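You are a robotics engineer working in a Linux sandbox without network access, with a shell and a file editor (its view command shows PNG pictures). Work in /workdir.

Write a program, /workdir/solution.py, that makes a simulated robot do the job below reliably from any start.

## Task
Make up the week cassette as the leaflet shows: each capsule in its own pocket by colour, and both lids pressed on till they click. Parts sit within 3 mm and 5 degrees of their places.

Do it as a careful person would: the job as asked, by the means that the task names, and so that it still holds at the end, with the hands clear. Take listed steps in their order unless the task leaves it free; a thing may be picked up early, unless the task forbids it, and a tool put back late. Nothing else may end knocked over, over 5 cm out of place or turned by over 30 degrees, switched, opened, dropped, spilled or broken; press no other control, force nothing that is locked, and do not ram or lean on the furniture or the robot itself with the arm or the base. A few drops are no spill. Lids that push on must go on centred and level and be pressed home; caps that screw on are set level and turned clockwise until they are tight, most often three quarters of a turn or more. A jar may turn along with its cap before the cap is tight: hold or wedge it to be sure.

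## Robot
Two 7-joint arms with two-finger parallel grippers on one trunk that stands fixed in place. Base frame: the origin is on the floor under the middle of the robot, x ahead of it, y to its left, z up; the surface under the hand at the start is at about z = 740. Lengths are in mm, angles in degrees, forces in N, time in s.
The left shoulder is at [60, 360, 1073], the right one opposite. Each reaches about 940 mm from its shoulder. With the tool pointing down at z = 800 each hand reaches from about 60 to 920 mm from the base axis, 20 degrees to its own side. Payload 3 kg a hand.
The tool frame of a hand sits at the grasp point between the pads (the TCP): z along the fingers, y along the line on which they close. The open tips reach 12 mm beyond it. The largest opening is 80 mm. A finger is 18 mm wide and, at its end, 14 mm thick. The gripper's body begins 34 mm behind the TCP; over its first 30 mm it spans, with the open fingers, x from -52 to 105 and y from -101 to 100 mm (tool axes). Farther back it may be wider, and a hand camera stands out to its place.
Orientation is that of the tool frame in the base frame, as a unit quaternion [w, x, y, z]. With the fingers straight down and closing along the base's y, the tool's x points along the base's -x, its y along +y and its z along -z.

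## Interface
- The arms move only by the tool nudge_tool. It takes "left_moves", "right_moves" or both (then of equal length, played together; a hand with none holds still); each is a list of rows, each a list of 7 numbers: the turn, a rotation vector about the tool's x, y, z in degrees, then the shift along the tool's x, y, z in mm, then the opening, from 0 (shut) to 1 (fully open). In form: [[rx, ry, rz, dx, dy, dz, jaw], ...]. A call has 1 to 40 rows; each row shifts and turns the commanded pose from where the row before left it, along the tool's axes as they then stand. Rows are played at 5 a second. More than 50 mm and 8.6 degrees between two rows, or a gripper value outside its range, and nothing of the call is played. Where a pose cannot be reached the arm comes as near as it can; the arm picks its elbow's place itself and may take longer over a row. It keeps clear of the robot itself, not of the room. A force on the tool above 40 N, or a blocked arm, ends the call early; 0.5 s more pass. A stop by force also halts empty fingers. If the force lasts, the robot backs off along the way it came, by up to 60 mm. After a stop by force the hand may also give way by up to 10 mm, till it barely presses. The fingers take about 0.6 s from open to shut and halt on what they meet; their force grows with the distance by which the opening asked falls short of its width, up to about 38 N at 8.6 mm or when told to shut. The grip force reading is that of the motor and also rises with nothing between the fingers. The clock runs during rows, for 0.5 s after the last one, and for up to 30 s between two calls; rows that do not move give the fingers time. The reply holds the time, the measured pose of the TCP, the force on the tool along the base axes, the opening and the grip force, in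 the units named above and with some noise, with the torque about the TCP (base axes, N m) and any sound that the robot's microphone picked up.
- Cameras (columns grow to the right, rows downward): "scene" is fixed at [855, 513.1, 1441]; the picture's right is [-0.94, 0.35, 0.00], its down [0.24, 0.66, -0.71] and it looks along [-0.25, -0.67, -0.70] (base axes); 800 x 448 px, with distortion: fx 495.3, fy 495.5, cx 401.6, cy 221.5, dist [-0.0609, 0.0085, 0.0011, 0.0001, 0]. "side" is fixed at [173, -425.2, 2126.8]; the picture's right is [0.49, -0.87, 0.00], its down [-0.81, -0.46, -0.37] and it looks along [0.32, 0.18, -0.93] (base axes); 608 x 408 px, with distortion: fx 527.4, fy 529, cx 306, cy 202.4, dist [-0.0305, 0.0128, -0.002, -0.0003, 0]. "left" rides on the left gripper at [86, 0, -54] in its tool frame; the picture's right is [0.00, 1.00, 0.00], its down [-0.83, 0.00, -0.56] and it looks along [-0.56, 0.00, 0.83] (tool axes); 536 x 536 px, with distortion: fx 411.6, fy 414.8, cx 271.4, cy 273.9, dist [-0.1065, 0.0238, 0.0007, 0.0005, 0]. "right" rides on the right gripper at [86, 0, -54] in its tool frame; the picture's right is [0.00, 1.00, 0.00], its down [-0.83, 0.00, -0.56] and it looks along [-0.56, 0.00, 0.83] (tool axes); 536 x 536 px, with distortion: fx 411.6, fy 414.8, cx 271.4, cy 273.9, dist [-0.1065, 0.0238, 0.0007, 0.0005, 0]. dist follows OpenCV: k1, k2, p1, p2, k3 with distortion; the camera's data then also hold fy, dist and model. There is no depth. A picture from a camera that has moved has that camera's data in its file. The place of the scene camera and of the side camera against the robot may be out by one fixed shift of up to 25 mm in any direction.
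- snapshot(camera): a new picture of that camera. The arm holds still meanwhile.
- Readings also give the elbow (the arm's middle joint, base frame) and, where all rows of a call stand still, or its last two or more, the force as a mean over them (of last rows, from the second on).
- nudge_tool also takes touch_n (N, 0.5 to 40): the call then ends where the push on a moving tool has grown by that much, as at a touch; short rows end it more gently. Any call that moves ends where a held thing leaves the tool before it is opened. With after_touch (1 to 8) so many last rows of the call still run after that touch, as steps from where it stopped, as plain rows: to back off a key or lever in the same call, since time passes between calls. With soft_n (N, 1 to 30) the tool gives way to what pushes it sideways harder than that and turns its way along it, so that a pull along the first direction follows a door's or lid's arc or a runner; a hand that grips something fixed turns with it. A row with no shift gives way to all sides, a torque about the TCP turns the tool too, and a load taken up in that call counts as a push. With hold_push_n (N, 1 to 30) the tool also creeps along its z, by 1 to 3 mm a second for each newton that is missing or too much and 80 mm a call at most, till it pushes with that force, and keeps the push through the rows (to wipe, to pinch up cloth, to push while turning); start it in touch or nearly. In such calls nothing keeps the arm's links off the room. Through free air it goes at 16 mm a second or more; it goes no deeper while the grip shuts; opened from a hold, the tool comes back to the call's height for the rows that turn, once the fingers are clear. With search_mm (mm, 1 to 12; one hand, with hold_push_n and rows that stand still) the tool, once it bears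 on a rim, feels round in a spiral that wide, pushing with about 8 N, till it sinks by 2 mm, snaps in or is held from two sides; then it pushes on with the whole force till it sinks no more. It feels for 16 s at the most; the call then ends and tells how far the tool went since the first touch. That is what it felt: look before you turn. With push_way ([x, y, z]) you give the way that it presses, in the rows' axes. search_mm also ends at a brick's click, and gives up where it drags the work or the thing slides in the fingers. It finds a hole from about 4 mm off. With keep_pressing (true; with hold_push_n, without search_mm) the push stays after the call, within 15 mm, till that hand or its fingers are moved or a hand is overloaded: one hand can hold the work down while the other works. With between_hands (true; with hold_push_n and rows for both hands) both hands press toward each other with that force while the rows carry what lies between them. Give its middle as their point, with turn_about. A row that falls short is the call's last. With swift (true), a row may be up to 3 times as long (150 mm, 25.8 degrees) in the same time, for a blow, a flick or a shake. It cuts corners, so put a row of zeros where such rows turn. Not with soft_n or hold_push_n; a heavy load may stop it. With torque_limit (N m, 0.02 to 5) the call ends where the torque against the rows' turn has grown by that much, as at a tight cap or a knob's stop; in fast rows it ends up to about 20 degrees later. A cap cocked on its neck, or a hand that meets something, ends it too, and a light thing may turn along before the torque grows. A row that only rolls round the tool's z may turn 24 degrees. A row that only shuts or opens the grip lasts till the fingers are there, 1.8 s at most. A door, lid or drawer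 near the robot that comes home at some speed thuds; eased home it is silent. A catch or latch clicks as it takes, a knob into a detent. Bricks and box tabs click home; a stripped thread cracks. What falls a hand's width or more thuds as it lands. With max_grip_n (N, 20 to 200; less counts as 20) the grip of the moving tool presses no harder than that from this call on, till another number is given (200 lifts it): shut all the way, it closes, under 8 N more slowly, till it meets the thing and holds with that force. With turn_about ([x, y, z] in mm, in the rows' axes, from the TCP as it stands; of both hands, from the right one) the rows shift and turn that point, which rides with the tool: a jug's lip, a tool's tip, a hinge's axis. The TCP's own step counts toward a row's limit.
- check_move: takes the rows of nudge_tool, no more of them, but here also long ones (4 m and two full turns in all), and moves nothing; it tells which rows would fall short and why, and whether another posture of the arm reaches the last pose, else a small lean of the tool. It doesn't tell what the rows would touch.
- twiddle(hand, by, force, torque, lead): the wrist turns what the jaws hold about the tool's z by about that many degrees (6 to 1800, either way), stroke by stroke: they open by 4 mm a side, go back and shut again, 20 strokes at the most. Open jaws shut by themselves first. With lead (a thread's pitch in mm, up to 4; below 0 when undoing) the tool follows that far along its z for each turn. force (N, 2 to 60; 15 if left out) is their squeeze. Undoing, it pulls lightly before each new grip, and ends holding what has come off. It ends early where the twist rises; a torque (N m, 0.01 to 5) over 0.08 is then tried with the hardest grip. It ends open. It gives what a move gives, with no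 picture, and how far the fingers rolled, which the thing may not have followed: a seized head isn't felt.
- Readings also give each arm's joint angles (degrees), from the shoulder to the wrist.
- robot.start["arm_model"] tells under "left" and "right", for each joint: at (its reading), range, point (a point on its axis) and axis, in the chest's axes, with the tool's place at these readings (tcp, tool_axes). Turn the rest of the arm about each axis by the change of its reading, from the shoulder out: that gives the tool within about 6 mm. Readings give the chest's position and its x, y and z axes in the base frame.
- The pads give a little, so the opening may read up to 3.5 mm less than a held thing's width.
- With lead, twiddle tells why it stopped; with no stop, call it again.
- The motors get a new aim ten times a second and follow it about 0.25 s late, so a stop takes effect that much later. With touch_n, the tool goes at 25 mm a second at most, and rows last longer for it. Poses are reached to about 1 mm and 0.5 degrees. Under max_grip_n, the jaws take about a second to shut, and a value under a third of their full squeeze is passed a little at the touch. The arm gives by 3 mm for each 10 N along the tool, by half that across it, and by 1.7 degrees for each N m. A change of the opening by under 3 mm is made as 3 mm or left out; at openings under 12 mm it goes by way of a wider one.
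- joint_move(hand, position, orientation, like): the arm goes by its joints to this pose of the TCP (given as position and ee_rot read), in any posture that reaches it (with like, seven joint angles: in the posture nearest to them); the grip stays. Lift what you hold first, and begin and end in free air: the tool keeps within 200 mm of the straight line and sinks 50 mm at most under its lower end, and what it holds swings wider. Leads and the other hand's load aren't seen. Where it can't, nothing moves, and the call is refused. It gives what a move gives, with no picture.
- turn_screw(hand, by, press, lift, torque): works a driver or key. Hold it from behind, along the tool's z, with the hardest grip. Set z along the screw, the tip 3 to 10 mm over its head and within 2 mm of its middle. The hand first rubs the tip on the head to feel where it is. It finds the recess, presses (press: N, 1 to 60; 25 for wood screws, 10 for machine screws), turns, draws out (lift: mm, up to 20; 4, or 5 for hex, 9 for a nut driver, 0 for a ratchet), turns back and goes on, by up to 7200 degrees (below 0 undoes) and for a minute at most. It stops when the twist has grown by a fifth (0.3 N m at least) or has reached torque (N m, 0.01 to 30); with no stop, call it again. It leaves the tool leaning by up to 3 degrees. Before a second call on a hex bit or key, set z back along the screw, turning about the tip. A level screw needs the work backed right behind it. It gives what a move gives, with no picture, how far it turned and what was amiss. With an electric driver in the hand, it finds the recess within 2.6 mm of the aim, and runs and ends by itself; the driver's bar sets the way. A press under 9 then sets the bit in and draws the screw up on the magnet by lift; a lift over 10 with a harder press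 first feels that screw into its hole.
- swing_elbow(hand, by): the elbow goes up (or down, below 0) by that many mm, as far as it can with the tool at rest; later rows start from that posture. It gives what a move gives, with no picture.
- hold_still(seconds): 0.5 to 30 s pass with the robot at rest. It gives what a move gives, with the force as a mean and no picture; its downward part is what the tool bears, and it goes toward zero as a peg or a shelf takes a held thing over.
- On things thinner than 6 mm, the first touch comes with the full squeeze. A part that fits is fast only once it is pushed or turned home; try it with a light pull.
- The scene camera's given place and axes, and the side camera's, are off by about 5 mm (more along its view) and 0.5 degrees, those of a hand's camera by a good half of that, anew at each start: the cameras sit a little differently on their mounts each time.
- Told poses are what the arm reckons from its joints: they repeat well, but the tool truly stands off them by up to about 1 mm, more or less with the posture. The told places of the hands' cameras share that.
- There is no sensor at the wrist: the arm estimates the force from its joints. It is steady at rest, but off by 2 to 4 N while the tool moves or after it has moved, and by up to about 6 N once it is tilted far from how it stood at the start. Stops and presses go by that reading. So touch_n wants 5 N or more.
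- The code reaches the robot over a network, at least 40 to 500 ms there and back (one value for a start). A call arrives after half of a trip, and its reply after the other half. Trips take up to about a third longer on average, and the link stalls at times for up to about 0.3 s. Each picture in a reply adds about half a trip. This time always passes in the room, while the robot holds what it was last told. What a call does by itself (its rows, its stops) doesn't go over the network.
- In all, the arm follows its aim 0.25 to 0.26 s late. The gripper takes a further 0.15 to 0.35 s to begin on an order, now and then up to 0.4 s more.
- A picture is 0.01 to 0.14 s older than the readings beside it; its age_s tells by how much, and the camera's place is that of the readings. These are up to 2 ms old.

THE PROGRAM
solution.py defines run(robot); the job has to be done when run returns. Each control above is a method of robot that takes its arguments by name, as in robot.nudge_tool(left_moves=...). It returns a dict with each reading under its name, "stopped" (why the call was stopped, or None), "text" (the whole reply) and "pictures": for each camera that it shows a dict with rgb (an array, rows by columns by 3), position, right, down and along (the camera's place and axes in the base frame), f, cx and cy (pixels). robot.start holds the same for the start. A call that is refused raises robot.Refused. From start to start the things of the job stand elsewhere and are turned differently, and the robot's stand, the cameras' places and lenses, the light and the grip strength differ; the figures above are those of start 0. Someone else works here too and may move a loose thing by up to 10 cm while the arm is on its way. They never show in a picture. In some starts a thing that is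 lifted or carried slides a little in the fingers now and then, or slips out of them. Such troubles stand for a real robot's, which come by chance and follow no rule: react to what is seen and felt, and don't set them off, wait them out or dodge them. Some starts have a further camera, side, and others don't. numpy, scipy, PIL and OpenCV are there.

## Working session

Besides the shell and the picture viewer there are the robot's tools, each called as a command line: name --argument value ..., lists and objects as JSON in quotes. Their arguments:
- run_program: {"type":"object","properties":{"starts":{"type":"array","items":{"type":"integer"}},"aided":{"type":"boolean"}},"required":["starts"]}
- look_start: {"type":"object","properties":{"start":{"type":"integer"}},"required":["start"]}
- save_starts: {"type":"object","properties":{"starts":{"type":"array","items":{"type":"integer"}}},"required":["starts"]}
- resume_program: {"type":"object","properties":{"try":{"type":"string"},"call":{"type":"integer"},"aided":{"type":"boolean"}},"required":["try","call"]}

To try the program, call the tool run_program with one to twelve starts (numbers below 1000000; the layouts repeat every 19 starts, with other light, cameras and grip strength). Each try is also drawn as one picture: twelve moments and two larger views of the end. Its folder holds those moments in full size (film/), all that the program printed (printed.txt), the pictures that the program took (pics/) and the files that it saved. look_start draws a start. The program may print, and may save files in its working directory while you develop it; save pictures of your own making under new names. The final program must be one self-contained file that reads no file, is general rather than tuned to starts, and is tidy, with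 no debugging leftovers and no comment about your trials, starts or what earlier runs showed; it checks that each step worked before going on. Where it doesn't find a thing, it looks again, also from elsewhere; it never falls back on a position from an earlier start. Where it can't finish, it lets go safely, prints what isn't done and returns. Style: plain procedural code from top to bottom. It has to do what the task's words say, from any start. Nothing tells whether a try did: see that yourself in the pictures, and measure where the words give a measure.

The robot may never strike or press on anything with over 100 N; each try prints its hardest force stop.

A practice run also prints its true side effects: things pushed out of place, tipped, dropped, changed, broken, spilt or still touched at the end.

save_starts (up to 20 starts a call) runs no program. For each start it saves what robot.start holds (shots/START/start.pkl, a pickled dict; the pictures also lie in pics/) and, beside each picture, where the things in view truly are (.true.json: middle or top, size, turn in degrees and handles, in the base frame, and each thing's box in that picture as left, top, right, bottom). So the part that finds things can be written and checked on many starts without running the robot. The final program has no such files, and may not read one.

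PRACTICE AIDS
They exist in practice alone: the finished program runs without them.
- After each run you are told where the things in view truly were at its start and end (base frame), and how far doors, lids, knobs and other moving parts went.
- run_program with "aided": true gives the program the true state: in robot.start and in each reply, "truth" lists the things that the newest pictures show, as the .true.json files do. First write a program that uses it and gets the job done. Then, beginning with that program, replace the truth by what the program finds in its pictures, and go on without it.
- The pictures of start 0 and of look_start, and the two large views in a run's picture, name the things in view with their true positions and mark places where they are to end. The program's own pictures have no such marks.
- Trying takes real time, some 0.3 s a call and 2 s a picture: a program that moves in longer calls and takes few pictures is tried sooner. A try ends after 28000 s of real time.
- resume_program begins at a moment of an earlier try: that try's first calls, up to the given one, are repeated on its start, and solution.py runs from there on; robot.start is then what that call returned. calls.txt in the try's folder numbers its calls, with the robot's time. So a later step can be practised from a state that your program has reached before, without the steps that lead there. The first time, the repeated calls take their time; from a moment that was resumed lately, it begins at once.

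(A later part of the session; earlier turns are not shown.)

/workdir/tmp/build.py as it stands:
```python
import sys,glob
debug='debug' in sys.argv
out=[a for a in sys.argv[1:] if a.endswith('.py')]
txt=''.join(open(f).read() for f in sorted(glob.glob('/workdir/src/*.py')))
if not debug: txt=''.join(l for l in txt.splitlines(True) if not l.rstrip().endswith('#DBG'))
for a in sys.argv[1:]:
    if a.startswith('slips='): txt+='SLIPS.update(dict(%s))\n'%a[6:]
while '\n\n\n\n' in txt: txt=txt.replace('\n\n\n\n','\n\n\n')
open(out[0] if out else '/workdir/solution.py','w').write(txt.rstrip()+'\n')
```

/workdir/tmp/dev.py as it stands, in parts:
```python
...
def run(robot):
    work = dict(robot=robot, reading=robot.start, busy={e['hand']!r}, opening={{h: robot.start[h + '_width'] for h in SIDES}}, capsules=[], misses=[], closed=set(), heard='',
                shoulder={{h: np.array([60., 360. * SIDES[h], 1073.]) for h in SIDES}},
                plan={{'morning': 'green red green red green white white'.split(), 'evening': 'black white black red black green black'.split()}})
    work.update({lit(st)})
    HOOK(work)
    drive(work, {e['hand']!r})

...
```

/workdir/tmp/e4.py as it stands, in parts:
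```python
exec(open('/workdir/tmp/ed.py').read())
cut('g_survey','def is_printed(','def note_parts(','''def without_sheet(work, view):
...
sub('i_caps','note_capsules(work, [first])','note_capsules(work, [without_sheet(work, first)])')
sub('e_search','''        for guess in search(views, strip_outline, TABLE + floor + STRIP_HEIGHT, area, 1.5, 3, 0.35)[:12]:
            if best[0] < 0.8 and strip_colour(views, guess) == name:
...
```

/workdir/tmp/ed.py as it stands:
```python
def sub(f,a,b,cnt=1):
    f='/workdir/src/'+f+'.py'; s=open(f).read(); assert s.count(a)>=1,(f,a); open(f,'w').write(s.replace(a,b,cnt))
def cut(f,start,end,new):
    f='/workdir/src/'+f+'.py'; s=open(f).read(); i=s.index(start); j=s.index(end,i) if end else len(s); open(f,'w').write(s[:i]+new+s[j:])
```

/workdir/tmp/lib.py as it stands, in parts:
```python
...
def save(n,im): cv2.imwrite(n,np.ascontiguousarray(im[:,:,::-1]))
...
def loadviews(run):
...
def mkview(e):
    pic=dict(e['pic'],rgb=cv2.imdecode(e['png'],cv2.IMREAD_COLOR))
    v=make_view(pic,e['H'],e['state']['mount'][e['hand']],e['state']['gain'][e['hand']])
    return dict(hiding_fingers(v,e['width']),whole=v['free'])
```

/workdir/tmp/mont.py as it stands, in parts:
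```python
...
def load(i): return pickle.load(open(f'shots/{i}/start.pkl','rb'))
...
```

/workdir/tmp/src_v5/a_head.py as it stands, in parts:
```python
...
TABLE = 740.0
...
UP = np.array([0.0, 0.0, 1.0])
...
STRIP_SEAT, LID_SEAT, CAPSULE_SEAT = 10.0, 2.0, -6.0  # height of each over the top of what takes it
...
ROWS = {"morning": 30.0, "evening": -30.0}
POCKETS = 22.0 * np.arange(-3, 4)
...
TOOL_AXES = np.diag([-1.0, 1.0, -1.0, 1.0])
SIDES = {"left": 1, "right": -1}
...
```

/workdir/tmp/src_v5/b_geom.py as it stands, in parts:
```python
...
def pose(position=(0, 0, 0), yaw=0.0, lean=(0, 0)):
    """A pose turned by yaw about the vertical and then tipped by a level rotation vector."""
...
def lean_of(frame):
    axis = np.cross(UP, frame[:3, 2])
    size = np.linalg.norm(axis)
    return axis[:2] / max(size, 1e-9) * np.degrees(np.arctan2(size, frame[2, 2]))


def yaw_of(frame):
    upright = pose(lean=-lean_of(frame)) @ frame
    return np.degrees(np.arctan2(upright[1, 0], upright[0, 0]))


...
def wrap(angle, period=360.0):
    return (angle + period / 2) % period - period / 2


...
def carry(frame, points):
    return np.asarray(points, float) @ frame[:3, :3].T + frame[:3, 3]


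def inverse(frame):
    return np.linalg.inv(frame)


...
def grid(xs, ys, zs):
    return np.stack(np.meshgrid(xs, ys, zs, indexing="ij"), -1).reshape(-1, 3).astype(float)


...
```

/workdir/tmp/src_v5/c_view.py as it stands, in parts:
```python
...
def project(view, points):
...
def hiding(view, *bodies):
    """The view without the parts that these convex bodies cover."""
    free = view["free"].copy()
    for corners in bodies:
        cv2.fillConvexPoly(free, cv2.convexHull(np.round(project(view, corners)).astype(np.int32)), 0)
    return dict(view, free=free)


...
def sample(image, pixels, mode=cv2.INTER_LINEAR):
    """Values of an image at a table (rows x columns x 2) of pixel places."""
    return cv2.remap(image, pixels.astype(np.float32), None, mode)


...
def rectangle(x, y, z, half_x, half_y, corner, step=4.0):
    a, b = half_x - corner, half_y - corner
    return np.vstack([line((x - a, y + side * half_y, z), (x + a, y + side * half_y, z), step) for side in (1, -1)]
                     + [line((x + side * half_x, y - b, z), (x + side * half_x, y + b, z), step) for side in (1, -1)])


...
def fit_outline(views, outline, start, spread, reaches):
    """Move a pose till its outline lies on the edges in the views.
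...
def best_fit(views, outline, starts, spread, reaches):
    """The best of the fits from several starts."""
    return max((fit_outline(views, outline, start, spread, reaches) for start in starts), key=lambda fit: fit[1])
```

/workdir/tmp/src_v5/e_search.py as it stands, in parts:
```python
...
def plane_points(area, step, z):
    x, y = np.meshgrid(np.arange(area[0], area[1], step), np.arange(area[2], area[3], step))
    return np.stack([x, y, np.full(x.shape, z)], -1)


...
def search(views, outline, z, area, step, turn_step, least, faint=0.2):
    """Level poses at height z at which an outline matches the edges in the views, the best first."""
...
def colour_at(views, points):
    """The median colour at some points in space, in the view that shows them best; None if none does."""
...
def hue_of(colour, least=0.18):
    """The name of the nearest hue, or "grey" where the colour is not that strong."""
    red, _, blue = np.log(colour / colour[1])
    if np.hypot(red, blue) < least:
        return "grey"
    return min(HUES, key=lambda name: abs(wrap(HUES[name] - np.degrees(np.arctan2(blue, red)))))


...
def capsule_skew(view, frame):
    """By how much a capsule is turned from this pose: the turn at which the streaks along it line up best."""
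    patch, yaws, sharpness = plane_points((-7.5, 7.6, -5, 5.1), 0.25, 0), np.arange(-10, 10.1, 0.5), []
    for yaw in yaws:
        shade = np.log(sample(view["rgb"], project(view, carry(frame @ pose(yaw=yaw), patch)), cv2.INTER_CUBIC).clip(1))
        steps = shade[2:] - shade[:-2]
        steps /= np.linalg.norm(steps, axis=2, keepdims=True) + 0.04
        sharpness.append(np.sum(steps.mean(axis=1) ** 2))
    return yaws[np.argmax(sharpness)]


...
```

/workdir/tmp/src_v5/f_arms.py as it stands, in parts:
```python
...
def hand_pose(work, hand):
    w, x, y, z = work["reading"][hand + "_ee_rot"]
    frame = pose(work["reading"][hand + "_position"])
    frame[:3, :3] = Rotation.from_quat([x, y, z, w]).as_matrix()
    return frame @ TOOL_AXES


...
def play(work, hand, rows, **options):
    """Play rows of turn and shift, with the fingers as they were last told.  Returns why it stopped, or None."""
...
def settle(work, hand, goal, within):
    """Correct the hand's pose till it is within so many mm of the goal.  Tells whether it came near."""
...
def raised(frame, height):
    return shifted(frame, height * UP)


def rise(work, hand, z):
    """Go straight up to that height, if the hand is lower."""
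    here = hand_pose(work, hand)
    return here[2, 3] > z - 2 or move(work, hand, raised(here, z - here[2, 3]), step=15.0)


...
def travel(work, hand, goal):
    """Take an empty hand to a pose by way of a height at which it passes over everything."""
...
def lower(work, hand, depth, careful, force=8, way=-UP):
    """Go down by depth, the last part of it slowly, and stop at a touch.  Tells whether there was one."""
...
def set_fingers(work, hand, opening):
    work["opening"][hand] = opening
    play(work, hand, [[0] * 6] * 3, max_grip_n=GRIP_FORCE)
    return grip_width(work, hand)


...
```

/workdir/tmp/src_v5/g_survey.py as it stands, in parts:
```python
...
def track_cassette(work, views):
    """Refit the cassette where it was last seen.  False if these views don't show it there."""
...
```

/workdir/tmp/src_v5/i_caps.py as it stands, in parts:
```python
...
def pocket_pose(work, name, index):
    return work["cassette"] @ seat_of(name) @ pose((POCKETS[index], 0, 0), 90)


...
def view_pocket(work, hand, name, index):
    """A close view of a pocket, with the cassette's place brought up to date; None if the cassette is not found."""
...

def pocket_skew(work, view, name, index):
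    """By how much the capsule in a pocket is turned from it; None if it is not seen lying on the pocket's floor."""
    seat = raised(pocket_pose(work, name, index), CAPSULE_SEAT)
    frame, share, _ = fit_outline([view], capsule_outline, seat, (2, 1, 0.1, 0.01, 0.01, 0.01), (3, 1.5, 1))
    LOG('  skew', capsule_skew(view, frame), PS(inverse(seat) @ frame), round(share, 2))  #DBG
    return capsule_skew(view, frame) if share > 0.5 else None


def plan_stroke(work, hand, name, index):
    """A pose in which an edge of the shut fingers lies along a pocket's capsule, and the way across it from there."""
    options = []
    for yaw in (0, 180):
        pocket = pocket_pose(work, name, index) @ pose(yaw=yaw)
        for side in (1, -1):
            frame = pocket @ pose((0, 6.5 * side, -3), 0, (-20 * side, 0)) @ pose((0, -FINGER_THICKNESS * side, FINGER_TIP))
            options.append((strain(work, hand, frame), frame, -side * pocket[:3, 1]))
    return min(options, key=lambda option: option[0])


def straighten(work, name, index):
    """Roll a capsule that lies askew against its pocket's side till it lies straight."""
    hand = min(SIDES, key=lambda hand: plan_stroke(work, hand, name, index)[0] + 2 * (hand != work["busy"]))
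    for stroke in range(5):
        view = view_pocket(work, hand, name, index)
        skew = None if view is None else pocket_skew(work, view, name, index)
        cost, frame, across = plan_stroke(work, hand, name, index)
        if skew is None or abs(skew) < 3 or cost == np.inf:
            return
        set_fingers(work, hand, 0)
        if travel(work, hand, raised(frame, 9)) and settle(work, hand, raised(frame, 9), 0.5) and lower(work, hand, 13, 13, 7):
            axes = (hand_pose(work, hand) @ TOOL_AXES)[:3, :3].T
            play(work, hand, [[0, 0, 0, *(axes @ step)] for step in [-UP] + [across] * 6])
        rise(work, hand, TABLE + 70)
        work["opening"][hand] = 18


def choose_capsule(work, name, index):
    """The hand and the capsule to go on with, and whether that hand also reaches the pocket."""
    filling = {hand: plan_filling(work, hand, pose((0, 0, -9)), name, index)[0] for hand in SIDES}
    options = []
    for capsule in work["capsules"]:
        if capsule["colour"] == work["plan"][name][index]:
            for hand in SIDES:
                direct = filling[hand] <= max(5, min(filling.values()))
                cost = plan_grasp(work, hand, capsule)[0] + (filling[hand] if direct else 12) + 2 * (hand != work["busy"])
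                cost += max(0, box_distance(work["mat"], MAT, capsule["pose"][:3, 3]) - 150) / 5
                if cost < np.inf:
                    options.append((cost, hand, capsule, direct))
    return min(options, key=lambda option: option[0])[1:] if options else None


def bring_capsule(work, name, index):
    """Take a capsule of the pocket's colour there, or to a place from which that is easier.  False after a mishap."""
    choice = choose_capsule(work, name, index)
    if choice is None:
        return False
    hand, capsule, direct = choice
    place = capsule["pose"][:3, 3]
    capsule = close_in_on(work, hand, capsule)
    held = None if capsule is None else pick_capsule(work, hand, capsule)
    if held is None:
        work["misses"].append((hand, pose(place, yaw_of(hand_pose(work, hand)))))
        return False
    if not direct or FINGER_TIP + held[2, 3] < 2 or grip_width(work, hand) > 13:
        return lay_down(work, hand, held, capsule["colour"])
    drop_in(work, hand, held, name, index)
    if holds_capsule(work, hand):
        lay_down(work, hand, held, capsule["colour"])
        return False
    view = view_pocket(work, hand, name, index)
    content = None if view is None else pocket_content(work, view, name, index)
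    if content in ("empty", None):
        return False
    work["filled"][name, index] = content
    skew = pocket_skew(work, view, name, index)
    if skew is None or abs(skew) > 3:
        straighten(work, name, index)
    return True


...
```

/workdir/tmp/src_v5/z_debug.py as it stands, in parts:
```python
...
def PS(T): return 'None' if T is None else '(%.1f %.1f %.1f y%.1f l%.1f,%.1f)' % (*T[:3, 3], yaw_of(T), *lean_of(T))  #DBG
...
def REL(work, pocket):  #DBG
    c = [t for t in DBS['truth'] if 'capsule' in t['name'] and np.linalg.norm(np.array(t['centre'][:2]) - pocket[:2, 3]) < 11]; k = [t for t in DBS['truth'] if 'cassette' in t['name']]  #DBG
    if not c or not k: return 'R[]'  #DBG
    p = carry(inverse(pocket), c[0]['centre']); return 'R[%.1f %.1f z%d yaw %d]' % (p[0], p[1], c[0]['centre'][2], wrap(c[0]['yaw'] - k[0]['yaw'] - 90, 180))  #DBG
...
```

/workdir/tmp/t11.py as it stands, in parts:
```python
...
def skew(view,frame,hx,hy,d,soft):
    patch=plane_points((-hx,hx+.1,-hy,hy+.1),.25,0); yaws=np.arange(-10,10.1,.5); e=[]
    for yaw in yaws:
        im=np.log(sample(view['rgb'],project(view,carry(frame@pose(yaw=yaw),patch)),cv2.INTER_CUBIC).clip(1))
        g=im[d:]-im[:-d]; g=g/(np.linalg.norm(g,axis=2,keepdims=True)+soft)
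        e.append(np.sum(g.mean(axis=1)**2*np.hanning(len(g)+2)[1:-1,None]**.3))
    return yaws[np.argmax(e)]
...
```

```bash
cd /workdir; grep -n -B1 -A1 "yaw 7\]" runs/016_start13/log.txt | cut -c1-150; grep -n -B3 -A1 "yaw 23\]" runs/018_start17/log.txt | cut -c1-150; cat > tmp/k1.py <<'EOF'
exec(open('/workdir/tmp/lib.py').read())
def crop(run,n,name,index,sc=8):
    e=loadviews(run)[n]; v=mkview(e); w=dict(e['state'])
    track_cassette(w,[v])
    p=raised(pocket_pose(w,name,index),CAPSULE_SEAT)
    P=plane_points((-22,22,-14,14),1/sc,0)
    im=sample(v['rgb'],project(v,carry(p,P)),cv2.INTER_CUBIC)
    return (255*np.clip(im/im.max(),0,1)**.8).astype(np.uint8)
def LOG(*a,**k): pass
EOF
```

```text
107-   #61 cassette (608.9 -147.1 753.2 y-30.9 l-0.0,0.1) 0.96 0.35 T[609 -149 747 y-31 t0]
108:  pocket morning 6 [-0.    0.   -0.02] white R[-0.1 -1.4 z758 yaw 7]
109-  skew 2.5 (-0.5 -0.4 -0.0 y-0.0 l-0.0,0.0) 0.75
--
188-  pocket morning 5 [ 0.01  0.   -0.04] white R[0.9 0.7 z758 yaw 2]
189:  pocket morning 6 [ 0.02  0.   -0.04] white R[0.3 0.3 z758 yaw 7]
190-   #96 cassette (609.8 -149.3 754.8 y-30.9 l-0.2,0.1) 0.98 0.67 T[609 -149 747 y-31 t0]
171-   #93 cassette (706.3 -140.1 753.1 y-177.7 l0.2,0.0) 0.98 0.65 T[708 -140 747 y-178 t0]
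172-  in hand (0.1 -0.0 -8.0 y0.3 l0.3,-0.3) 1.0
173-   #94 cassette (706.6 -139.5 753.2 y-177.6 l0.1,0.0) 0.97 0.88 T[708 -140 747 y-178 t0]
174:  pocket evening 2 [-0.03  0.    0.03] black R[6.5 3.4 z762 yaw 23]
175-  skew 4.0 (-0.9 -0.6 -0.0 y0.0 l-0.0,-0.0) 0.75
```

```bash
cd /workdir; sed -n '165,200p' runs/018_start17/log.txt | cut -c1-150; cat > tmp/k2.py <<'EOF'
exec(open('/workdir/tmp/k1.py').read())
ims=[crop('016_start13',61,'morning',6)]+[crop('018_start17',n,'evening',2) for n in (94,95,96,97,99)]
save('/workdir/tmp/o.png',np.vstack([np.hstack(ims[:3]),np.hstack(ims[3:])]))
EOF
python3 tmp/k2.py
```

```text
  pocket evening 1 [ 0.01  0.   -0.08] white R[-0.6 0.7 z758 yaw 0]
  skew 1.0 (-0.3 0.7 0.0 y0.0 l0.0,-0.0) 0.98
=== pocket evening 2 726.4
   #91    #92 capsule left black (681.5 167.1 748.8 y170.2 l0.1,0.5) 1.0 T[682 167 749 y-10 t0]
  grasp (0.0 0.0 8.6 y-180.0 l-0.0,0.0) open 18.4 depth 3.8
  held (-0.5 0.3 -8.0 y180.0 l0.3,0.1) 8.9
   #93 cassette (706.3 -140.1 753.1 y-177.7 l0.2,0.0) 0.98 0.65 T[708 -140 747 y-178 t0]
  in hand (0.1 -0.0 -8.0 y0.3 l0.3,-0.3) 1.0
   #94 cassette (706.6 -139.5 753.2 y-177.6 l0.1,0.0) 0.97 0.88 T[708 -140 747 y-178 t0]
  pocket evening 2 [-0.03  0.    0.03] black R[6.5 3.4 z762 yaw 23]
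  skew 4.0 (-0.9 -0.6 -0.0 y0.0 l-0.0,-0.0) 0.75
   #95 cassette (706.5 -139.7 753.4 y-177.6 l0.1,0.1) 0.97 0.88 T[708 -140 747 y-178 t0]
  skew 10.0 (0.8 0.1 0.0 y-0.0 l-0.0,-0.0) 0.68
stopped left in row 8 (left hand): touch (730.0 -108.7 780.8 y-87.5 l1.1,-19.9)
   #96 cassette (708.1 -140.0 753.6 y-177.9 l0.2,-0.0) 0.95 0.88 T[709 -141 747 y-178 t0]
  skew 10.0 (0.6 -0.1 0.0 y0.0 l0.0,0.0) 0.78
settle 0.6 0.46
stopped left in row 10 (left hand): touch (731.2 -109.6 779.6 y-88.3 l1.0,-19.9)
   #97 cassette (709.1 -140.3 753.4 y-178.1 l0.2,0.0) 0.97 0.89 T[710 -141 747 y-178 t0]
  skew 7.5 (1.4 0.2 0.0 y0.0 l-0.0,0.0) 0.88
   #98 cassette (708.7 -139.8 753.7 y-177.2 l0.3,-0.2) 0.93 0.87 T[710 -141 747 y-178 t0]
  skew 5.5 (1.6 -0.1 0.0 y0.0 l-0.0,0.0) 0.85
settle 0.67 0.38
   #99 cassette (708.6 -139.8 753.4 y-177.2 l0.3,-0.2) 0.92 0.88 T[710 -141 747 y-178 t0]
  skew 5.5 (1.2 0.1 0.0 y0.0 l-0.0,-0.0) 0.88
settle 0.71 0.53
=== pocket evening 3 831.8
   #100    #101 capsule left red (738.6 133.3 749.1 y9.6 l-0.3,1.8) 1.0 T[739 134 749 y9 t0]
  grasp (-0.0 -0.0 8.6 y-0.0 l0.0,-0.0) open 18.4 depth 3.8
  held (-0.4 0.4 -8.8 y0.4 l-0.1,0.1) 8.7
   #102 cassette (707.9 -140.4 753.7 y-177.5 l0.3,-0.2) 0.95 0.71 T[710 -141 747 y-178 t0]
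  in hand (0.3 0.1 -8.7 y0.3 l-0.1,-1.2) 1.0
   #103 cassette (708.5 -139.8 753.5 y-177.2 l0.1,-0.3) 0.94 0.92 T[710 -141 747 y-178 t0]
  pocket evening 3 [0.75 0.   0.11] red R[0.2 0.9 z758 yaw -4]
  skew -4.5 (0.4 -0.5 -0.0 y-0.0 l-0.0,0.0) 0.85
   #104 cassette (708.3 -140.1 753.5 y-177.2 l0.1,-0.3) 0.94 0.91 T[710 -141 747 y-178 t0]
```

View /workdir/tmp/o.png

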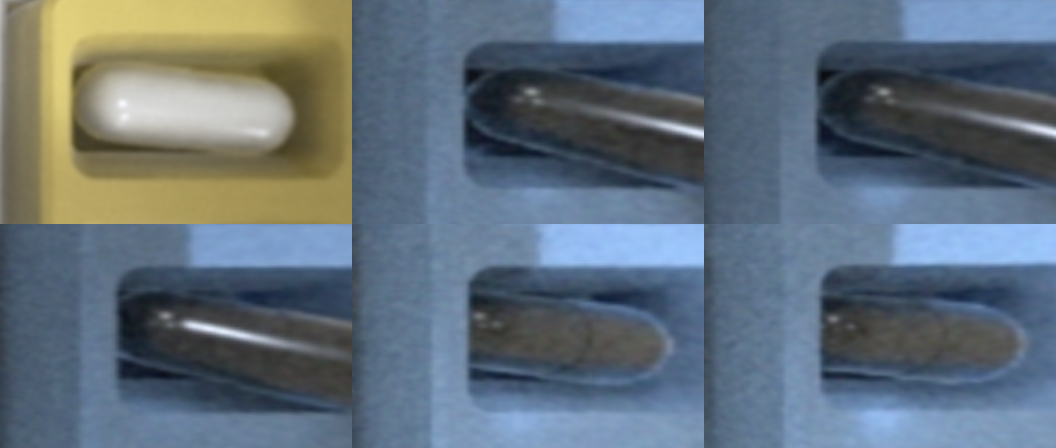

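```bash
cd /workdir; cat > tmp/k3.py <<'EOF'
exec(open('/workdir/tmp/lib.py').read())
import re
def LOG(*a,**k): pass
D=[]
for d in sorted(glob.glob('/workdir/runs/01[568]_start*')):
    run=os.path.basename(d); txt=open(d+'/log.txt').read()
    if not os.path.exists(d+'/views.pkl'): continue
    E=loadviews(run); cur=None; n=None
    for l in txt.splitlines():
        m=re.match(r'=== pocket (\w+) (\d)',l)
        if m: cur=(m[1],int(m[2]))
        k=re.findall(r'#(\d+)',l)
        if k: n=int(k[-1])
        if l.startswith('  skew'):
            e=E[n]; v=mkview(e); w=dict(e['state']); track_cassette(w,[v]); p=pocket_pose(w,*cur)
            c=[t for t in e['truth'] if 'capsule' in t['name'] and np.linalg.norm(np.array(t['centre'][:2])-p[:2,3])<11]
            s=[t for t in e['truth'] if t['name']==cur[0]+' strip']
            if c and s:
                D.append(dict(run=run,n=n,e=e,pocket=p,name=cur[0],index=cur[1],colour=c[0]['name'].split()[0],yaw=wrap(c[0]['yaw']-s[0]['yaw']-90,180),z=c[0]['centre'][2],off=carry(inverse(p),c[0]['centre'])[:2]))
pickle.dump(D,open('/workdir/tmp/skew.pkl','wb')); print(len(D), sum(abs(d['yaw'])>=4 for d in D), [(d['run'],d['n'],d['z']) for d in D if d['z']!=758])
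EOF
python3 tmp/k3.py
cat > tmp/k4.py <<'EOF'
exec(open('/workdir/tmp/lib.py').read())
D=pickle.load(open('/workdir/tmp/skew.pkl','rb')); R=[]
for d in D:
    v=mkview(d['e']); seat=raised(d['pocket'],CAPSULE_SEAT)
    f,sh,_=fit_outline([v],capsule_outline,seat,(2,1,.1,.01,.01,.01),(3,1.5,1)); a=capsule_skew(v,f)
    g,sh2,_=best_fit([v],capsule_outline,[f@pose(yaw=y) for y in (0,5,-5,10,-10)],(2,1,.1,.01,.01,5),(1.5,1,.7)); b=yaw_of(inverse(seat)@g)
    R.append((d['yaw'],a,b,sh,sh2)); d['r']=R[-1]
R=np.array(R); ok=np.array([d['z']==758 for d in D])
for c in ('moringa','beetroot','calcium','black'):
    m=ok&np.array([d['colour']==c for d in D])
    print(c,m.sum(),'streak',(R[m,1]-R[m,0]).std().round(2),np.abs(R[m,1]-R[m,0]).max(),'outline',(R[m,2]-R[m,0]).std().round(2),np.abs(R[m,2]-R[m,0]).max().round(1),'share',np.percentile(R[m,3],(0,5,50)),np.percentile(R[m,4],(0,5,50)))
for d in D:
    if max(abs(d['r'][1]-d['yaw']),abs(d['r'][2]-d['yaw']))>2.6 or d['r'][4]<.8: print(d['run'],d['n'],d['colour'],d['z'],np.array(d['r']))
EOF
python3 tmp/k4.py
```

```text
234 39 [('018_start17', 94, 762.0), ('018_start17', 95, 762.0), ('018_start17', 96, 761.0)]
moringa 77 streak 0.66 2.0 outline 2.44 12.2 share [0.85 0.9  0.97] [0.9  0.97 1.  ]
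beetroot 59 streak 0.61 1.5 outline 2.23 8.1 share [0.78 0.85 1.  ] [0.82 0.85 1.  ]
calcium 41 streak 1.16 4.5 outline 2.91 7.6 share [0.53 0.75 0.9 ] [0.8  0.82 0.97]
black 54 streak 0.53 1.0 outline 1.53 4.3 share [0.85 0.88 0.97] [0.88 0.9  1.  ]
015_start22 63 calcium 758.0 [-1.   -1.5  -5.36  0.9   1.  ]
015_start23 30 beetroot 758.0 [7.   7.5  3.86 0.88 0.95]
015_start23 32 beetroot 758.0 [5.   6.   8.65 0.85 0.93]
015_start23 33 beetroot 758.0 [0.   0.5  8.11 0.88 0.93]
015_start23 41 beetroot 758.0 [ 0.   -0.5  -6.09  0.95  1.  ]
015_start25 30 moringa 758.0 [-1.    0.    1.75  1.    1.  ]
015_start25 34 beetroot 758.0 [-3.   -2.5   0.9   0.93  1.  ]
015_start25 114 beetroot 758.0 [-3.   -2.5   0.85  0.95  0.95]
015_start26 92 moringa 758.0 [1.   0.   4.38 0.97 1.  ]
015_start27 41 moringa 758.0 [ 0.   -0.5  10.16  0.9   0.9 ]
015_start27 97 black 758.0 [ 3.    2.   -0.04  1.    1.  ]
015_start28 29 beetroot 758.0 [-2.  -2.   0.8  1.   1. ]
015_start28 33 moringa 758.0 [ 0.   -0.5  -3.22  0.9   1.  ]
016_start10 45 calcium 758.0 [ 0.    0.   -3.    0.85  0.93]
016_start10 49 calcium 758.0 [ 2.    0.5  -4.93  0.85  0.95]
016_start11 25 moringa 758.0 [-7.   -7.   -9.85  0.85  1.  ]
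016_start11 26 moringa 758.0 [-7.  -7.  -4.4  0.9  1. ]
016_start11 53 calcium 758.0 [-2.   -1.    1.57  0.95  0.97]
016_start11 69 calcium 758.0 [ 1.    0.5  -2.11  0.9   0.97]
016_start12 29 moringa 758.0 [-6.   -6.   -2.9   0.97  1.  ]
016_start12 30 moringa 758.0 [-6.   -6.   -2.79  0.97  1.  ]
016_start12 31 moringa 758.0 [-6.   -5.   -2.92  1.    1.  ]
016_start12 33 moringa 758.0 [-6.   -7.    6.23  0.93  1.  ]
016_start12 82 black 758.0 [4.   3.   0.11 1.   1.  ]
016_start13 56 calcium 758.0 [ 2.    3.5  -4.17  0.8   0.85]
016_start13 57 calcium 758.0 [ 2.    2.   -4.15  0.78  0.85]
016_start13 61 calcium 758.0 [7.   2.5  5.14 0.75 0.88]
016_start13 71 calcium 758.0 [ 3.    0.5  -3.36  0.9   0.95]
018_start0 36 moringa 758.0 [-2.   -2.    0.92  0.97  1.  ]
018_start0 80 black 758.0 [0.   1.   3.8  0.95 1.  ]
018_start0 84 beetroot 758.0 [-2.   -1.    1.67  1.    1.  ]
018_start0 97 moringa 758.0 [5.   5.   2.26 0.97 1.  ]
018_start10 40 beetroot 758.0 [ 0.   -0.5  -2.64  0.93  0.9 ]
018_start10 48 moringa 758.0 [-3.   -4.   -0.36  0.95  1.  ]
018_start10 65 calcium 758.0 [-1.   -1.5  -4.96  0.93  0.97]
018_start10 81 beetroot 758.0 [-4.   -4.5  -0.62  1.    1.  ]
018_start10 82 beetroot 758.0 [-4.   -4.5  -0.97  1.    1.  ]
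018_start10 91 moringa 758.0 [5.   4.   2.36 0.95 1.  ]
018_start10 92 moringa 758.0 [5.   4.   2.13 0.93 1.  ]
018_start10 93 moringa 758.0 [4.   3.   7.12 0.9  1.  ]
018_start15 41 moringa 758.0 [-3.   -2.5   0.29  0.97  1.  ]
018_start15 45 calcium 758.0 [-3.   -2.5  -8.18  0.53  0.8 ]
018_start15 51 calcium 758.0 [0.   0.5  7.58 0.75 0.8 ]
018_start17 94 black 762.0 [23.    4.    3.44  0.75  0.85]
018_start17 95 black 762.0 [23.   10.    3.03  0.68  0.9 ]
018_start17 96 black 761.0 [17.   10.    8.51  0.78  0.9 ]
018_start17 97 black 758.0 [7.   7.5  2.72 0.88 0.9 ]
018_start17 98 black 758.0 [6.   5.5  9.46 0.85 0.93]
018_start17 99 black 758.0 [6.   5.5  9.42 0.88 0.88]
018_start17 104 beetroot 758.0 [-4.   -4.5  -0.87  0.85  0.85]
018_start17 107 beetroot 758.0 [ 0.    0.5  -4.32  0.85  0.88]
018_start17 115 moringa 758.0 [1.   0.   5.51 0.95 1.  ]
```

```bash
cd /workdir; cat > tmp/k5.py <<'EOF'
exec(open('/workdir/tmp/lib.py').read())
D=[d for d in pickle.load(open('/workdir/tmp/skew.pkl','rb'))]
yaws=np.arange(-14,14.1,.5); patch=plane_points((-9,9.1,-7,7.1),.25,0)
S=[]
for d in D:
    v=mkview(d['e']); seat=raised(d['pocket'],CAPSULE_SEAT)
    f,sh,_=fit_outline([v],capsule_outline,seat,(2,1,.1,.01,.01,.01),(3,1.5,1))
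    S.append(np.array([np.log(sample(v['rgb'],project(v,carry(f@pose(yaw=y),patch)),cv2.INTER_CUBIC).clip(1)) for y in yaws],np.float32))
T=np.array([d['yaw'] for d in D]); ok=np.array([d['z']==758 for d in D]); W=np.array([d['colour']=='calcium' for d in D])
for hx in (7.5,9):
  for hy in (5,6.5):
    for shade in (1,.3,0):
      for fl in (.04,.15):
        r=[]
        for s in S:
            s=s[:,np.abs(patch[:,0,1])<=hy][:,:,np.abs(patch[0,:,0])<=hx]
            s=s-(1-shade)*s.mean(axis=3,keepdims=True)
            st=s[:,2:]-s[:,:-2]; st=st/(np.linalg.norm(st,axis=3,keepdims=True)+fl)
            r.append(yaws[np.argmax((st.mean(axis=2)**2).sum(axis=(1,2)))])
        e=np.array(r)-T
        print(hx,hy,shade,fl,'white %.2f %.1f'%(e[W].std(),np.abs(e[W]).max()),'rest %.2f %.1f'%(e[ok&~W].std(),np.abs(e[ok&~W]).max()),np.array(r)[~ok])
EOF
python3 tmp/k5.py
```

```text
7.5 5 1 0.04 white 1.16 4.5 rest 0.61 2.0 [ 4. 14. 13.]
7.5 5 1 0.15 white 1.19 5.0 rest 0.61 1.5 [ 4. 14. 13.]
7.5 5 0.3 0.04 white 0.97 4.0 rest 0.61 1.5 [13.  13.5 13. ]
7.5 5 0.3 0.15 white 1.49 5.5 rest 0.58 1.5 [14.  13.5 13. ]
7.5 5 0 0.04 white 1.45 4.5 rest 0.62 2.0 [14.  12.5 13. ]
7.5 5 0 0.15 white 1.73 4.5 rest 0.60 1.5 [14.  12.5 12.5]
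7.5 6.5 1 0.04 white 0.99 3.0 rest 0.60 1.5 [14.  14.  12.5]
7.5 6.5 1 0.15 white 0.98 3.0 rest 0.60 1.5 [14. 14. 13.]
7.5 6.5 0.3 0.04 white 0.98 3.0 rest 0.61 1.5 [14.  13.5 13. ]
7.5 6.5 0.3 0.15 white 1.00 3.0 rest 0.59 1.5 [14.  13.5 13. ]
7.5 6.5 0 0.04 white 1.36 4.0 rest 0.73 2.0 [14.  13.5 13. ]
7.5 6.5 0 0.15 white 1.27 3.5 rest 0.68 2.0 [14.  13.5 13. ]
9 5 1 0.04 white 1.00 4.5 rest 0.57 1.5 [14.  12.5 13.5]
9 5 1 0.15 white 1.16 5.0 rest 0.58 1.5 [14.  13.  13.5]
9 5 0.3 0.04 white 0.89 3.5 rest 0.56 1.5 [13.  12.5 13.5]
9 5 0.3 0.15 white 1.47 5.5 rest 0.54 1.5 [14.  13.  13.5]
9 5 0 0.04 white 1.32 3.5 rest 0.60 1.5 [14.  13.5 13. ]
9 5 0 0.15 white 1.61 4.5 rest 0.59 2.0 [14.  13.5  0.5]
9 6.5 1 0.04 white 0.92 2.5 rest 0.57 1.5 [14. 14. 13.]
9 6.5 1 0.15 white 0.86 2.0 rest 0.57 1.5 [14.  13.5 13. ]
9 6.5 0.3 0.04 white 0.92 3.0 rest 0.58 1.5 [14.  13.5 13.5]
9 6.5 0.3 0.15 white 0.99 3.0 rest 0.58 1.5 [14.  13.  13.5]
9 6.5 0 0.04 white 1.38 4.0 rest 0.71 2.0 [14.  13.5 13. ]
9 6.5 0 0.15 white 1.27 4.0 rest 0.69 2.0 [14.   0.5 13. ]
```

```bash
cd /workdir; cat > tmp/k6.py <<'EOF'
exec(open('/workdir/tmp/lib.py').read())
D=[d for d in pickle.load(open('/workdir/tmp/skew.pkl','rb'))]
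bad=0
for d in D:
    v=mkview(d['e']); p=d['pocket']
    far=-np.sign(carry(inverse(p),v['camera'][:3,3])[0])
    A=colour_at([v],carry(p,grid(far*np.arange(7,9.1,1),(-1.5,0,1.5),CAPSULE_SEAT)))
    B=[colour_at([v],carry(p,grid(far*np.array([15.5,16,16.5]),y+np.arange(-1,2),0))) for y in (-6,-3,0,3,6)]
    a=hue_of(A); b=[None if c is None else hue_of(c) for c in B]
    if a==d['name'] or any(x!=d['name'] for x in b) or d['z']!=758: print(d['run'],d['n'],d['colour'],d['name'],d['z'],a,b,np.log(A/A[1]))
EOF
python3 tmp/k6.py
```

```text
018_start17 94 black evening 762.0 grey ['evening', 'evening', 'grey', 'grey', 'grey'] [-0.04  0.    0.03]
018_start17 95 black evening 762.0 grey ['evening', 'evening', 'grey', 'grey', 'grey'] [-0.02  0.    0.03]
018_start17 96 black evening 761.0 grey ['evening', 'evening', 'grey', 'grey', 'grey'] [-0.02  0.    0.03]
```

```bash
cd /workdir; cat > tmp/e5.py <<'EOF'
exec(open('/workdir/tmp/ed.py').read())
sub('e_search','plane_points((-7.5, 7.6, -5, 5.1), 0.25, 0), np.arange(-10, 10.1, 0.5)','plane_points((-9, 9.1, -6.5, 6.6), 0.25, 0), np.arange(-15, 15.1, 0.5)')
sub('e_search','keepdims=True) + 0.04','keepdims=True) + 0.15')
cut('i_caps','def pocket_skew(','def plan_stroke(','''def lies_well(work, view, name, index):
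    """Whether the capsule in a pocket lies straight, with its far end on the floor and not up on the rim."""
    pocket = pocket_pose(work, name, index)
    far = -np.sign(carry(inverse(pocket), view["camera"][:3, 3])[0])
    end = colour_at([view], carry(pocket, grid(far * np.arange(7, 10), (-1.5, 0, 1.5), CAPSULE_SEAT)))
    rim = [colour_at([view], carry(pocket, grid(far * 16, y + np.arange(-1, 1.1, 0.5), 0))) for y in range(-6, 7, 3)]
    if end is not None and hue_of(end) == name or any(colour is not None and hue_of(colour) != name for colour in rim):
        LOG('  skew NOT FLAT', REL(work, pocket))  #DBG
        return False
    frame, _, _ = fit_outline([view], capsule_outline, raised(pocket, CAPSULE_SEAT), (2, 1, 0.1, 0.01, 0.01, 0.01), (3, 1.5, 1))
    LOG('  skew', capsule_skew(view, frame), PS(inverse(pocket) @ frame), REL(work, pocket))  #DBG
    return abs(capsule_skew(view, frame)) < 3


''')
cut('i_caps','def straighten(','def choose_capsule(','''def straighten(work, name, index):
    """Roll a capsule that lies askew against its pocket's side till it lies straight."""
    hand = min(SIDES, key=lambda hand: plan_stroke(work, hand, name, index)[0] + 2 * (hand != work["busy"]))
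    for stroke in range(6):
        view = view_pocket(work, hand, name, index)
        cost, frame, across = plan_stroke(work, hand, name, index)
        if view is None or cost == np.inf or lies_well(work, view, name, index):
            return
        set_fingers(work, hand, 0)
        if travel(work, hand, raised(frame, 12)) and settle(work, hand, raised(frame, 12), 0.5):
            lower(work, hand, 13.5, 10, 14)
            LOG('  stroke', hand, PS(inverse(frame) @ hand_pose(work, hand)), round(hand_pose(work, hand)[2, 3] - frame[2, 3], 1), work["reading"][hand + "_force"], end=' ')  #DBG
            axes = (hand_pose(work, hand) @ TOOL_AXES)[:3, :3].T
            play(work, hand, [[0, 0, 0, *(axes @ step)] for step in [-UP] + [across] * 6])
            LOG('->', round(hand_pose(work, hand)[2, 3] - frame[2, 3], 1), work["reading"][hand + "_force"])  #DBG
        rise(work, hand, TABLE + 70)
        work["opening"][hand] = 18


''')
sub('i_caps','''    skew = pocket_skew(work, view, name, index)
    if skew is None or abs(skew) > 3:
''','''    if not lies_well(work, view, name, index):
''')
EOF
python3 tmp/e5.py; cat > tmp/drv_st.py <<'EOF'
def drive(work, hand):
    work.setdefault('doubts', [])
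    name, index = [(n, i) for n in ROWS for i in range(7) if (n, i) not in work['filled']][0]
    straighten(work, name, index)
    print(open('log.txt').read())
EOF
sed -i "s/misses=\[\], closed/misses=[], doubts=[], closed/" tmp/dev.py; python3 tmp/dev.py 018_start10 44 tmp/drv_st.py
```

```text
resume 018_start10 call 190 hand left
```

resume_program --try "018_start10" --call 190 --aided true

```text
start 10: the program ran to its end; ended at 349 s after 10 calls; force stops 0; side effects: none; picture: runs/019_start10/film.png
truly, at the start (base frame, mm): week cassette middle [608.0, -145.0, 747.0], turned 179.0 degrees; morning strip middle [574.0, -487.0, 753.0], turned -84.0 degrees; moringa capsule middle [582.0, 179.0, 749.0], turned -1.0 degrees; beetroot capsule middle [702.0, 177.0, 749.0], turned 6.0 degrees; moringa capsule middle [563.0, 146.0, 749.0], turned 148.0 degrees; beetroot capsule middle [699.0, 117.0, 749.0], turned -119.0 degrees; moringa capsule middle [580.0, 35.0, 750.0], turned 111.0 degrees; calcium capsule middle [745.0, 182.0, 749.0], turned -138.0 degrees; calcium capsule middle [771.0, 115.0, 749.0], turned 95.0 degrees; evening strip middle [639.0, -455.0, 753.0], turned -86.0 degrees; black seed capsule middle [661.0, 244.0, 749.0], turned -34.0 degrees; calcium capsule middle [738.0, 270.0, 749.0], turned -67.0 degrees; black seed capsule middle [642.0, 178.0, 749.0], turned -8.0 degrees; beetroot capsule middle [703.0, 227.0, 749.0], turned -8.0 degrees; black seed capsule middle [633.0, 143.0, 749.0], turned 33.0 degrees; moringa capsule middle [460.0, 216.0, 745.0], turned 173.0 degrees
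truly, at the end (base frame, mm): week cassette middle [608.0, -145.0, 747.0], turned 179.0 degrees; morning strip middle [612.0, -176.0, 755.0], turned 179.0 degrees; moringa capsule middle [582.0, 179.0, 749.0], turned -1.0 degrees; beetroot capsule middle [702.0, 177.0, 749.0], turned 6.0 degrees; moringa capsule middle [675.0, -176.0, 758.0], turned 89.0 degrees; beetroot capsule middle [699.0, 117.0, 749.0], turned -119.0 degrees; moringa capsule middle [580.0, 35.0, 750.0], turned 111.0 degrees; calcium capsule middle [745.0, 182.0, 749.0], turned -138.0 degrees; calcium capsule middle [771.0, 115.0, 749.0], turned 95.0 degrees; evening strip middle [612.0, -116.0, 755.0], turned 179.0 degrees; black seed capsule middle [661.0, 244.0, 749.0], turned -34.0 degrees; calcium capsule middle [738.0, 270.0, 749.0], turned -67.0 degrees; black seed capsule middle [642.0, 178.0, 749.0], turned -8.0 degrees; beetroot capsule middle [651.0, -175.0, 758.0], turned -91.0 degrees; black seed capsule middle [633.0, 143.0, 749.0], turned 33.0 degrees; moringa capsule middle [631.0, -177.0, 758.0], turned 89.0 degrees
   #1 cassette (606.3 -145.4 755.0 y179.4 l-0.0,0.0) 0.97 0.86 T[608 -145 747 y179 t0]
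  skew -3.5 (1.1 0.1 -6.0 y-0.0 l-0.0,0.0) R[1.3 2.1 z758 yaw -3]
  stroke left (0.0 -0.2 -1.1 y-0.1 l-0.0,-0.2) -1.1 [0.2, -1.4, 2.1] -> -1.0 [-4.7, -0.5, 2.6]
   #2 cassette (606.2 -145.7 754.8 y179.5 l-0.0,-0.1) 0.91 0.86 T[608 -145 747 y179 t0]
  skew -0.5 (1.0 -0.1 -6.0 y-0.0 l0.0,-0.0) R[1.1 3.1 z758 yaw 0]
```

```bash
cd /workdir; cat > tmp/k7.py <<'EOF'
exec(open('/workdir/tmp/lib.py').read())
import re
def LOG(*a,**k): pass
A=[]
for d in sorted(glob.glob('/workdir/runs/01[68]_start*')):
    run=os.path.basename(d); txt=open(d+'/log.txt').read()
    E=loadviews(run); cur=None; n=None; out=[]
    L=txt.splitlines()
    for i,l in enumerate(L):
        m=re.match(r'=== pocket (\w+) (\d)',l)
        if m: cur=(m[1],int(m[2]))
        k=re.findall(r'#(\d+)',l)
        if k: n=int(k[-1])
        if l.startswith('  in hand'):
            p=[float(x) for x in re.findall(r'-?[\d.]+',l)]; held=pose(p[:3],p[3],p[4:6])
            e=E[n]; v=mkview(e); v=hiding(v,carry(v['hand']@held,grid((-16,16),(-6,6),(-6,6)))); w=dict(e['state']); track_cassette(w,[v]); P=pocket_pose(w,*cur)
            x0=POCKETS[cur[1]]
            def outl(eye):
                ed=np.vstack([rectangle(x-x0,0,0,8.4,15.9,4,2.0) for x in POCKETS if abs(x-x0)<30]); return ed
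            S=P@pose(yaw=-90)
            f,sh,shown=fit_outline([v],outl,S,(2,2,.3,.1,.1,.5),(2,1.2,.8))
            dd=inverse(S)@f
            r=re.search(r'R\[(\S+) (\S+) z(\d+) yaw (\S+)\]',' '.join(L[i:i+6]))
            out.append('%.1f,%.1f(%s)'%(dd[0,3],dd[1,3],r[4] if r else ''))
            if r: A.append((dd[0,3],dd[1,3],float(r[4]),p[0],p[2],p[3],p[5],np.linalg.norm(lean_of(v['hand'])),sh,shown))
    print(run,*out)
A=np.array(A); np.save('/workdir/tmp/A.npy',A); print(A.mean(0),A.std(0)); print(np.corrcoef(np.abs(A-A.mean(0)).T)[2])
EOF
python3 tmp/k7.py
```

```text
016_start10 -0.2,0.2(-1) -0.3,0.5(-2) -0.2,0.6(2) -0.0,0.8(0) -0.0,0.8(0) -0.1,0.9(-1) -0.1,0.8(1) -0.2,0.1() -0.3,0.2(-1) -0.2,0.1(0) -0.0,0.1(-1) -0.0,0.2(-1) -0.1,0.2(-3) -0.1,0.2(-2)
016_start11 -0.1,0.9(-7) 0.2,0.4(-1) 0.1,0.7(0) 0.1,0.5(0) 0.0,0.8(3) 0.2,0.6(-2) 0.0,0.8(-2) -0.3,0.2() -0.2,0.2(1) -0.2,0.5(4) -0.1,-0.4(1) 0.2,0.5(1) 0.3,0.4(0) 0.3,0.7(-2)
016_start12 -0.3,0.7(-6) -0.3,0.7(-1) -0.2,0.6(0) -0.1,0.7(1) -0.1,0.6(0) -0.1,0.6(0) -0.1,0.5(0) -0.1,0.2() -0.1,0.1(0) -0.1,0.0(-1) 0.0,-0.2(0) 0.0,-0.2(3) 0.1,-0.4(0) 0.1,-0.3(0)
016_start13 0.2,0.2(0) 0.1,-0.1(1) -0.0,-0.0(0) -0.0,-0.9(0) 0.2,-0.2(1) 0.2,-0.1(2) 0.2,0.0(7) -0.0,-1.1(0) -0.0,-0.6(3) -0.1,-0.9(0) -0.1,-0.7(0) 0.1,-0.6(0) 0.2,0.7(0) 0.2,0.7(0)
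018_start0 0.1,0.2(-2) -0.0,0.3(0) -0.0,0.5(0) 0.0,0.3(-1) 0.1,0.5(-1) 0.1,0.2(0) 0.1,0.7(-1) -0.2,0.9() -0.2,-0.1(1) -0.2,0.1(1) -0.0,0.5(-1) -0.0,0.6(4) -0.0,0.9(5) -0.1,0.1(1)
018_start10 -0.1,-0.1(0) -0.2,0.8(0) -0.0,0.6(-3) -0.3,0.5(1) -0.1,0.5(0) 0.0,0.3(1) 0.0,0.3(-1) -0.0,0.9() -0.0,0.8(-1) -0.0,0.8(0) 0.0,0.8(-4) -0.0,0.8(0) -0.1,0.9(5) 0.2,0.1(1)
018_start15 -0.0,0.5(0) -0.1,-0.7(0) -0.1,-0.7(1) 0.0,-0.7(0) 0.0,-0.5(-3) 0.1,-0.4(-3) 0.1,0.7(0) -0.3,-0.9(-3) -0.4,-0.9(-1) -0.4,-0.7(4) -0.0,-0.9(3) 0.0,-0.9(0) 0.2,0.0(1) 0.2,0.2(0)
018_start17 -0.3,-0.3(0) -0.2,-0.2(1) -0.2,-0.2(0) 0.0,-0.3(0) 0.1,-0.3(-1) 0.0,0.8(0) -0.1,0.9(0) -0.2,-0.8(0) -0.2,-0.8(0) -0.1,0.3(23) 0.1,0.7(-4) 0.1,0.1() 0.0,0.1(1) -0.0,0.3(0)
[-0.03  0.18  0.2  -0.26 -8.43 -0.04 -1.23  1.53  0.96  0.9 ] [0.15 0.54 2.97 1.67 0.42 0.44 1.98 3.03 0.05 0.04]
[ 0.01 -0.05  1.   -0.05 -0.08 -0.05 -0.07  0.46 -0.02  0.29]
```

```bash
cd /workdir; python3 -c "
import numpy as np
np.set_printoptions(suppress=True,precision=1,linewidth=170)
A=np.load('tmp/A.npy'); print(A[A[:,7]>3][:,2:8]); print(A[(A[:,7]<3)&(np.abs(A[:,2])>=3)][:,2:8]); m=A[:,7]<3; print(np.corrcoef(np.abs(A[m]).T)[2])"
```

```text
[[-2.   0.6 -8.7 -0.4 -1.6  5.8]
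 [ 1.  -0.9 -8.2  0.8 -1.3 11.7]
 [ 2.   0.3 -8.4 -0.1 -1.5  6.4]
 [ 7.  -0.4 -8.7 -0.1 -1.3 12.2]
 [ 1.  -0.1 -8.6 -0.4 -2.7  5.9]
 [ 1.  -0.6 -7.9 -0.3 -1.4  6.2]
 [-1.   0.3 -8.9 -0.6 -2.5  6.3]
 [ 4.   1.2 -8.5 -0.4 -1.7  6.3]
 [ 5.   0.6 -8.1 -0.  -2.4  6.3]
 [ 0.   0.4 -8.4 -0.3 -2.6  6.2]
 [-3.  -0.4 -8.4 -0.4 -1.4  6. ]
 [-3.  -1.4 -8.8  0.2 -0.6  6.1]
 [-3.  -0.2 -8.4 -0.3 -1.9 12.3]
 [ 0.  -0.4 -7.9  0.3 -0.8  6.4]
 [ 0.   0.2 -8.  -0.3 -2.8 12. ]
 [ 0.   0.5 -7.8 -0.3 -2.9  5.8]
 [23.   0.1 -8.   0.3 -0.3 12.1]
 [-4.   0.3 -8.7  0.3 -1.2  6.3]]
[[-3.   2.4 -8.7 -0.4 -0.9  0.1]
 [-7.   0.7 -8.8  0.3 -0.9  0.3]
 [ 3.  -0.8 -8.  -0.  -0.7  0.5]
 [ 4.   0.6 -8.3  1.  -1.5  0.2]
 [-6.  -0.4 -8.1  0.2 -1.8  0.4]
 [ 3.  -1.4 -8.2 -0.1 -1.8  0.3]
 [ 3.  -1.4 -8.9 -0.4 -2.1  0.2]
 [-4.   0.3 -8.1 -0.3 -0.1  0.1]
 [ 5.   2.8 -8.2  0.1 -3.9  0.3]
 [-3.   0.3 -8.4 -0.1 -2.   0.3]
 [ 4.   0.1 -8.8  0.1 -2.2  0.2]
 [ 3.  -2.8 -8.8  0.3  1.1  0.2]]
[ 0.2  0.2  1.   0.   0.   0.  -0.   0.1 -0.  -0.2]
```

```bash
cd /workdir; cat > tmp/ev.py <<'EOF'
import sys,re,pickle,glob,numpy as np
PLAN={'morning':'moringa beetroot moringa beetroot moringa calcium calcium'.split(),'evening':'black calcium black beetroot black moringa black'.split()}
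def w(a,p): return (a+p/2)%p-p/2
def judge(T):
    out=[]; c=[t for t in T if 'cassette' in t['name']][-1]; a=np.radians(c['yaw']); R=np.array([[np.cos(a),np.sin(a)],[-np.sin(a),np.cos(a)]])
    loc=lambda t:R@(np.array(t['centre'][:2])-c['centre'][:2])
    worst=[0,0]; n=0
    for t in T:
        p=loc(t)
        if 'strip' in t['name']:
            d=p-(-4,30 if 'morning' in t['name'] else -30)
            if np.hypot(*d)>2.5 or abs(w(t['yaw']-c['yaw'],360))>2 or abs(t['centre'][2]-755)>.6: out.append('STRIP %s %s'%(t['name'],d))
        if 'capsule' in t['name']:
            row='morning' if p[1]>0 else 'evening'; i=int(round(p[0]/22))+3; d=p-(22*(i-3),30*np.sign(p[1])); s=w(t['yaw']-c['yaw']-90,180); n+=1
            if not 0<=i<7 or PLAN[row][i]!=t['name'].split()[0] or t['centre'][2]!=758 or np.hypot(*d)>3 or abs(s)>4: out.append('CAPSULE %s %s%d %s z%d skew %d'%(t['name'],row,i,d.round(1),t['centre'][2],s))
            worst=[max(worst[0],np.hypot(*d)),max(worst[1],abs(s))]
    return '%d capsules, worst %.1f mm %d deg '%(n,*worst)+' | '.join(out)
if __name__=='__main__':
  for d in sys.argv[1:]:
    f=open(d+'/views.pkl','rb'); E=[]
    while True:
        try: e=pickle.load(f); E.append(e['truth'])
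        except EOFError: break
    T=[]
    for tr in E[:-3:-1]:
        for t in tr:
            if not any(u['name']==t['name'] and np.linalg.norm(np.subtract(u['centre'],t['centre']))<6 for u in T): T.append(t)
    log=open(d+'/log.txt').read()
    print(d[5:],judge(T),'; mishaps',log.count('MISHAP'),'strokes',log.count('stroke'),'snaps',log.count('heard snap'),'real slips',log.count('left the tool')-0,'fake',log.count('FAKE'))
EOF
python3 tmp/ev.py runs/018_start*; python3 tmp/build.py debug slips=strip=0.3,lid=0.3,capsule=0.05,most=2
```

```text
018_start0 13 capsules, worst 2.2 mm 1 deg  ; mishaps 1 strokes 0 snaps 2 real slips 0 fake 0
018_start10 13 capsules, worst 2.6 mm 4 deg  ; mishaps 1 strokes 0 snaps 2 real slips 1 fake 0
018_start15 13 capsules, worst 2.8 mm 4 deg  ; mishaps 0 strokes 0 snaps 2 real slips 0 fake 0
018_start17 13 capsules, worst 2.5 mm 5 deg CAPSULE black seed capsule evening2 [-1.   0.8] z758 skew 5 ; mishaps 1 strokes 0 snaps 2 real slips 0 fake 0
```

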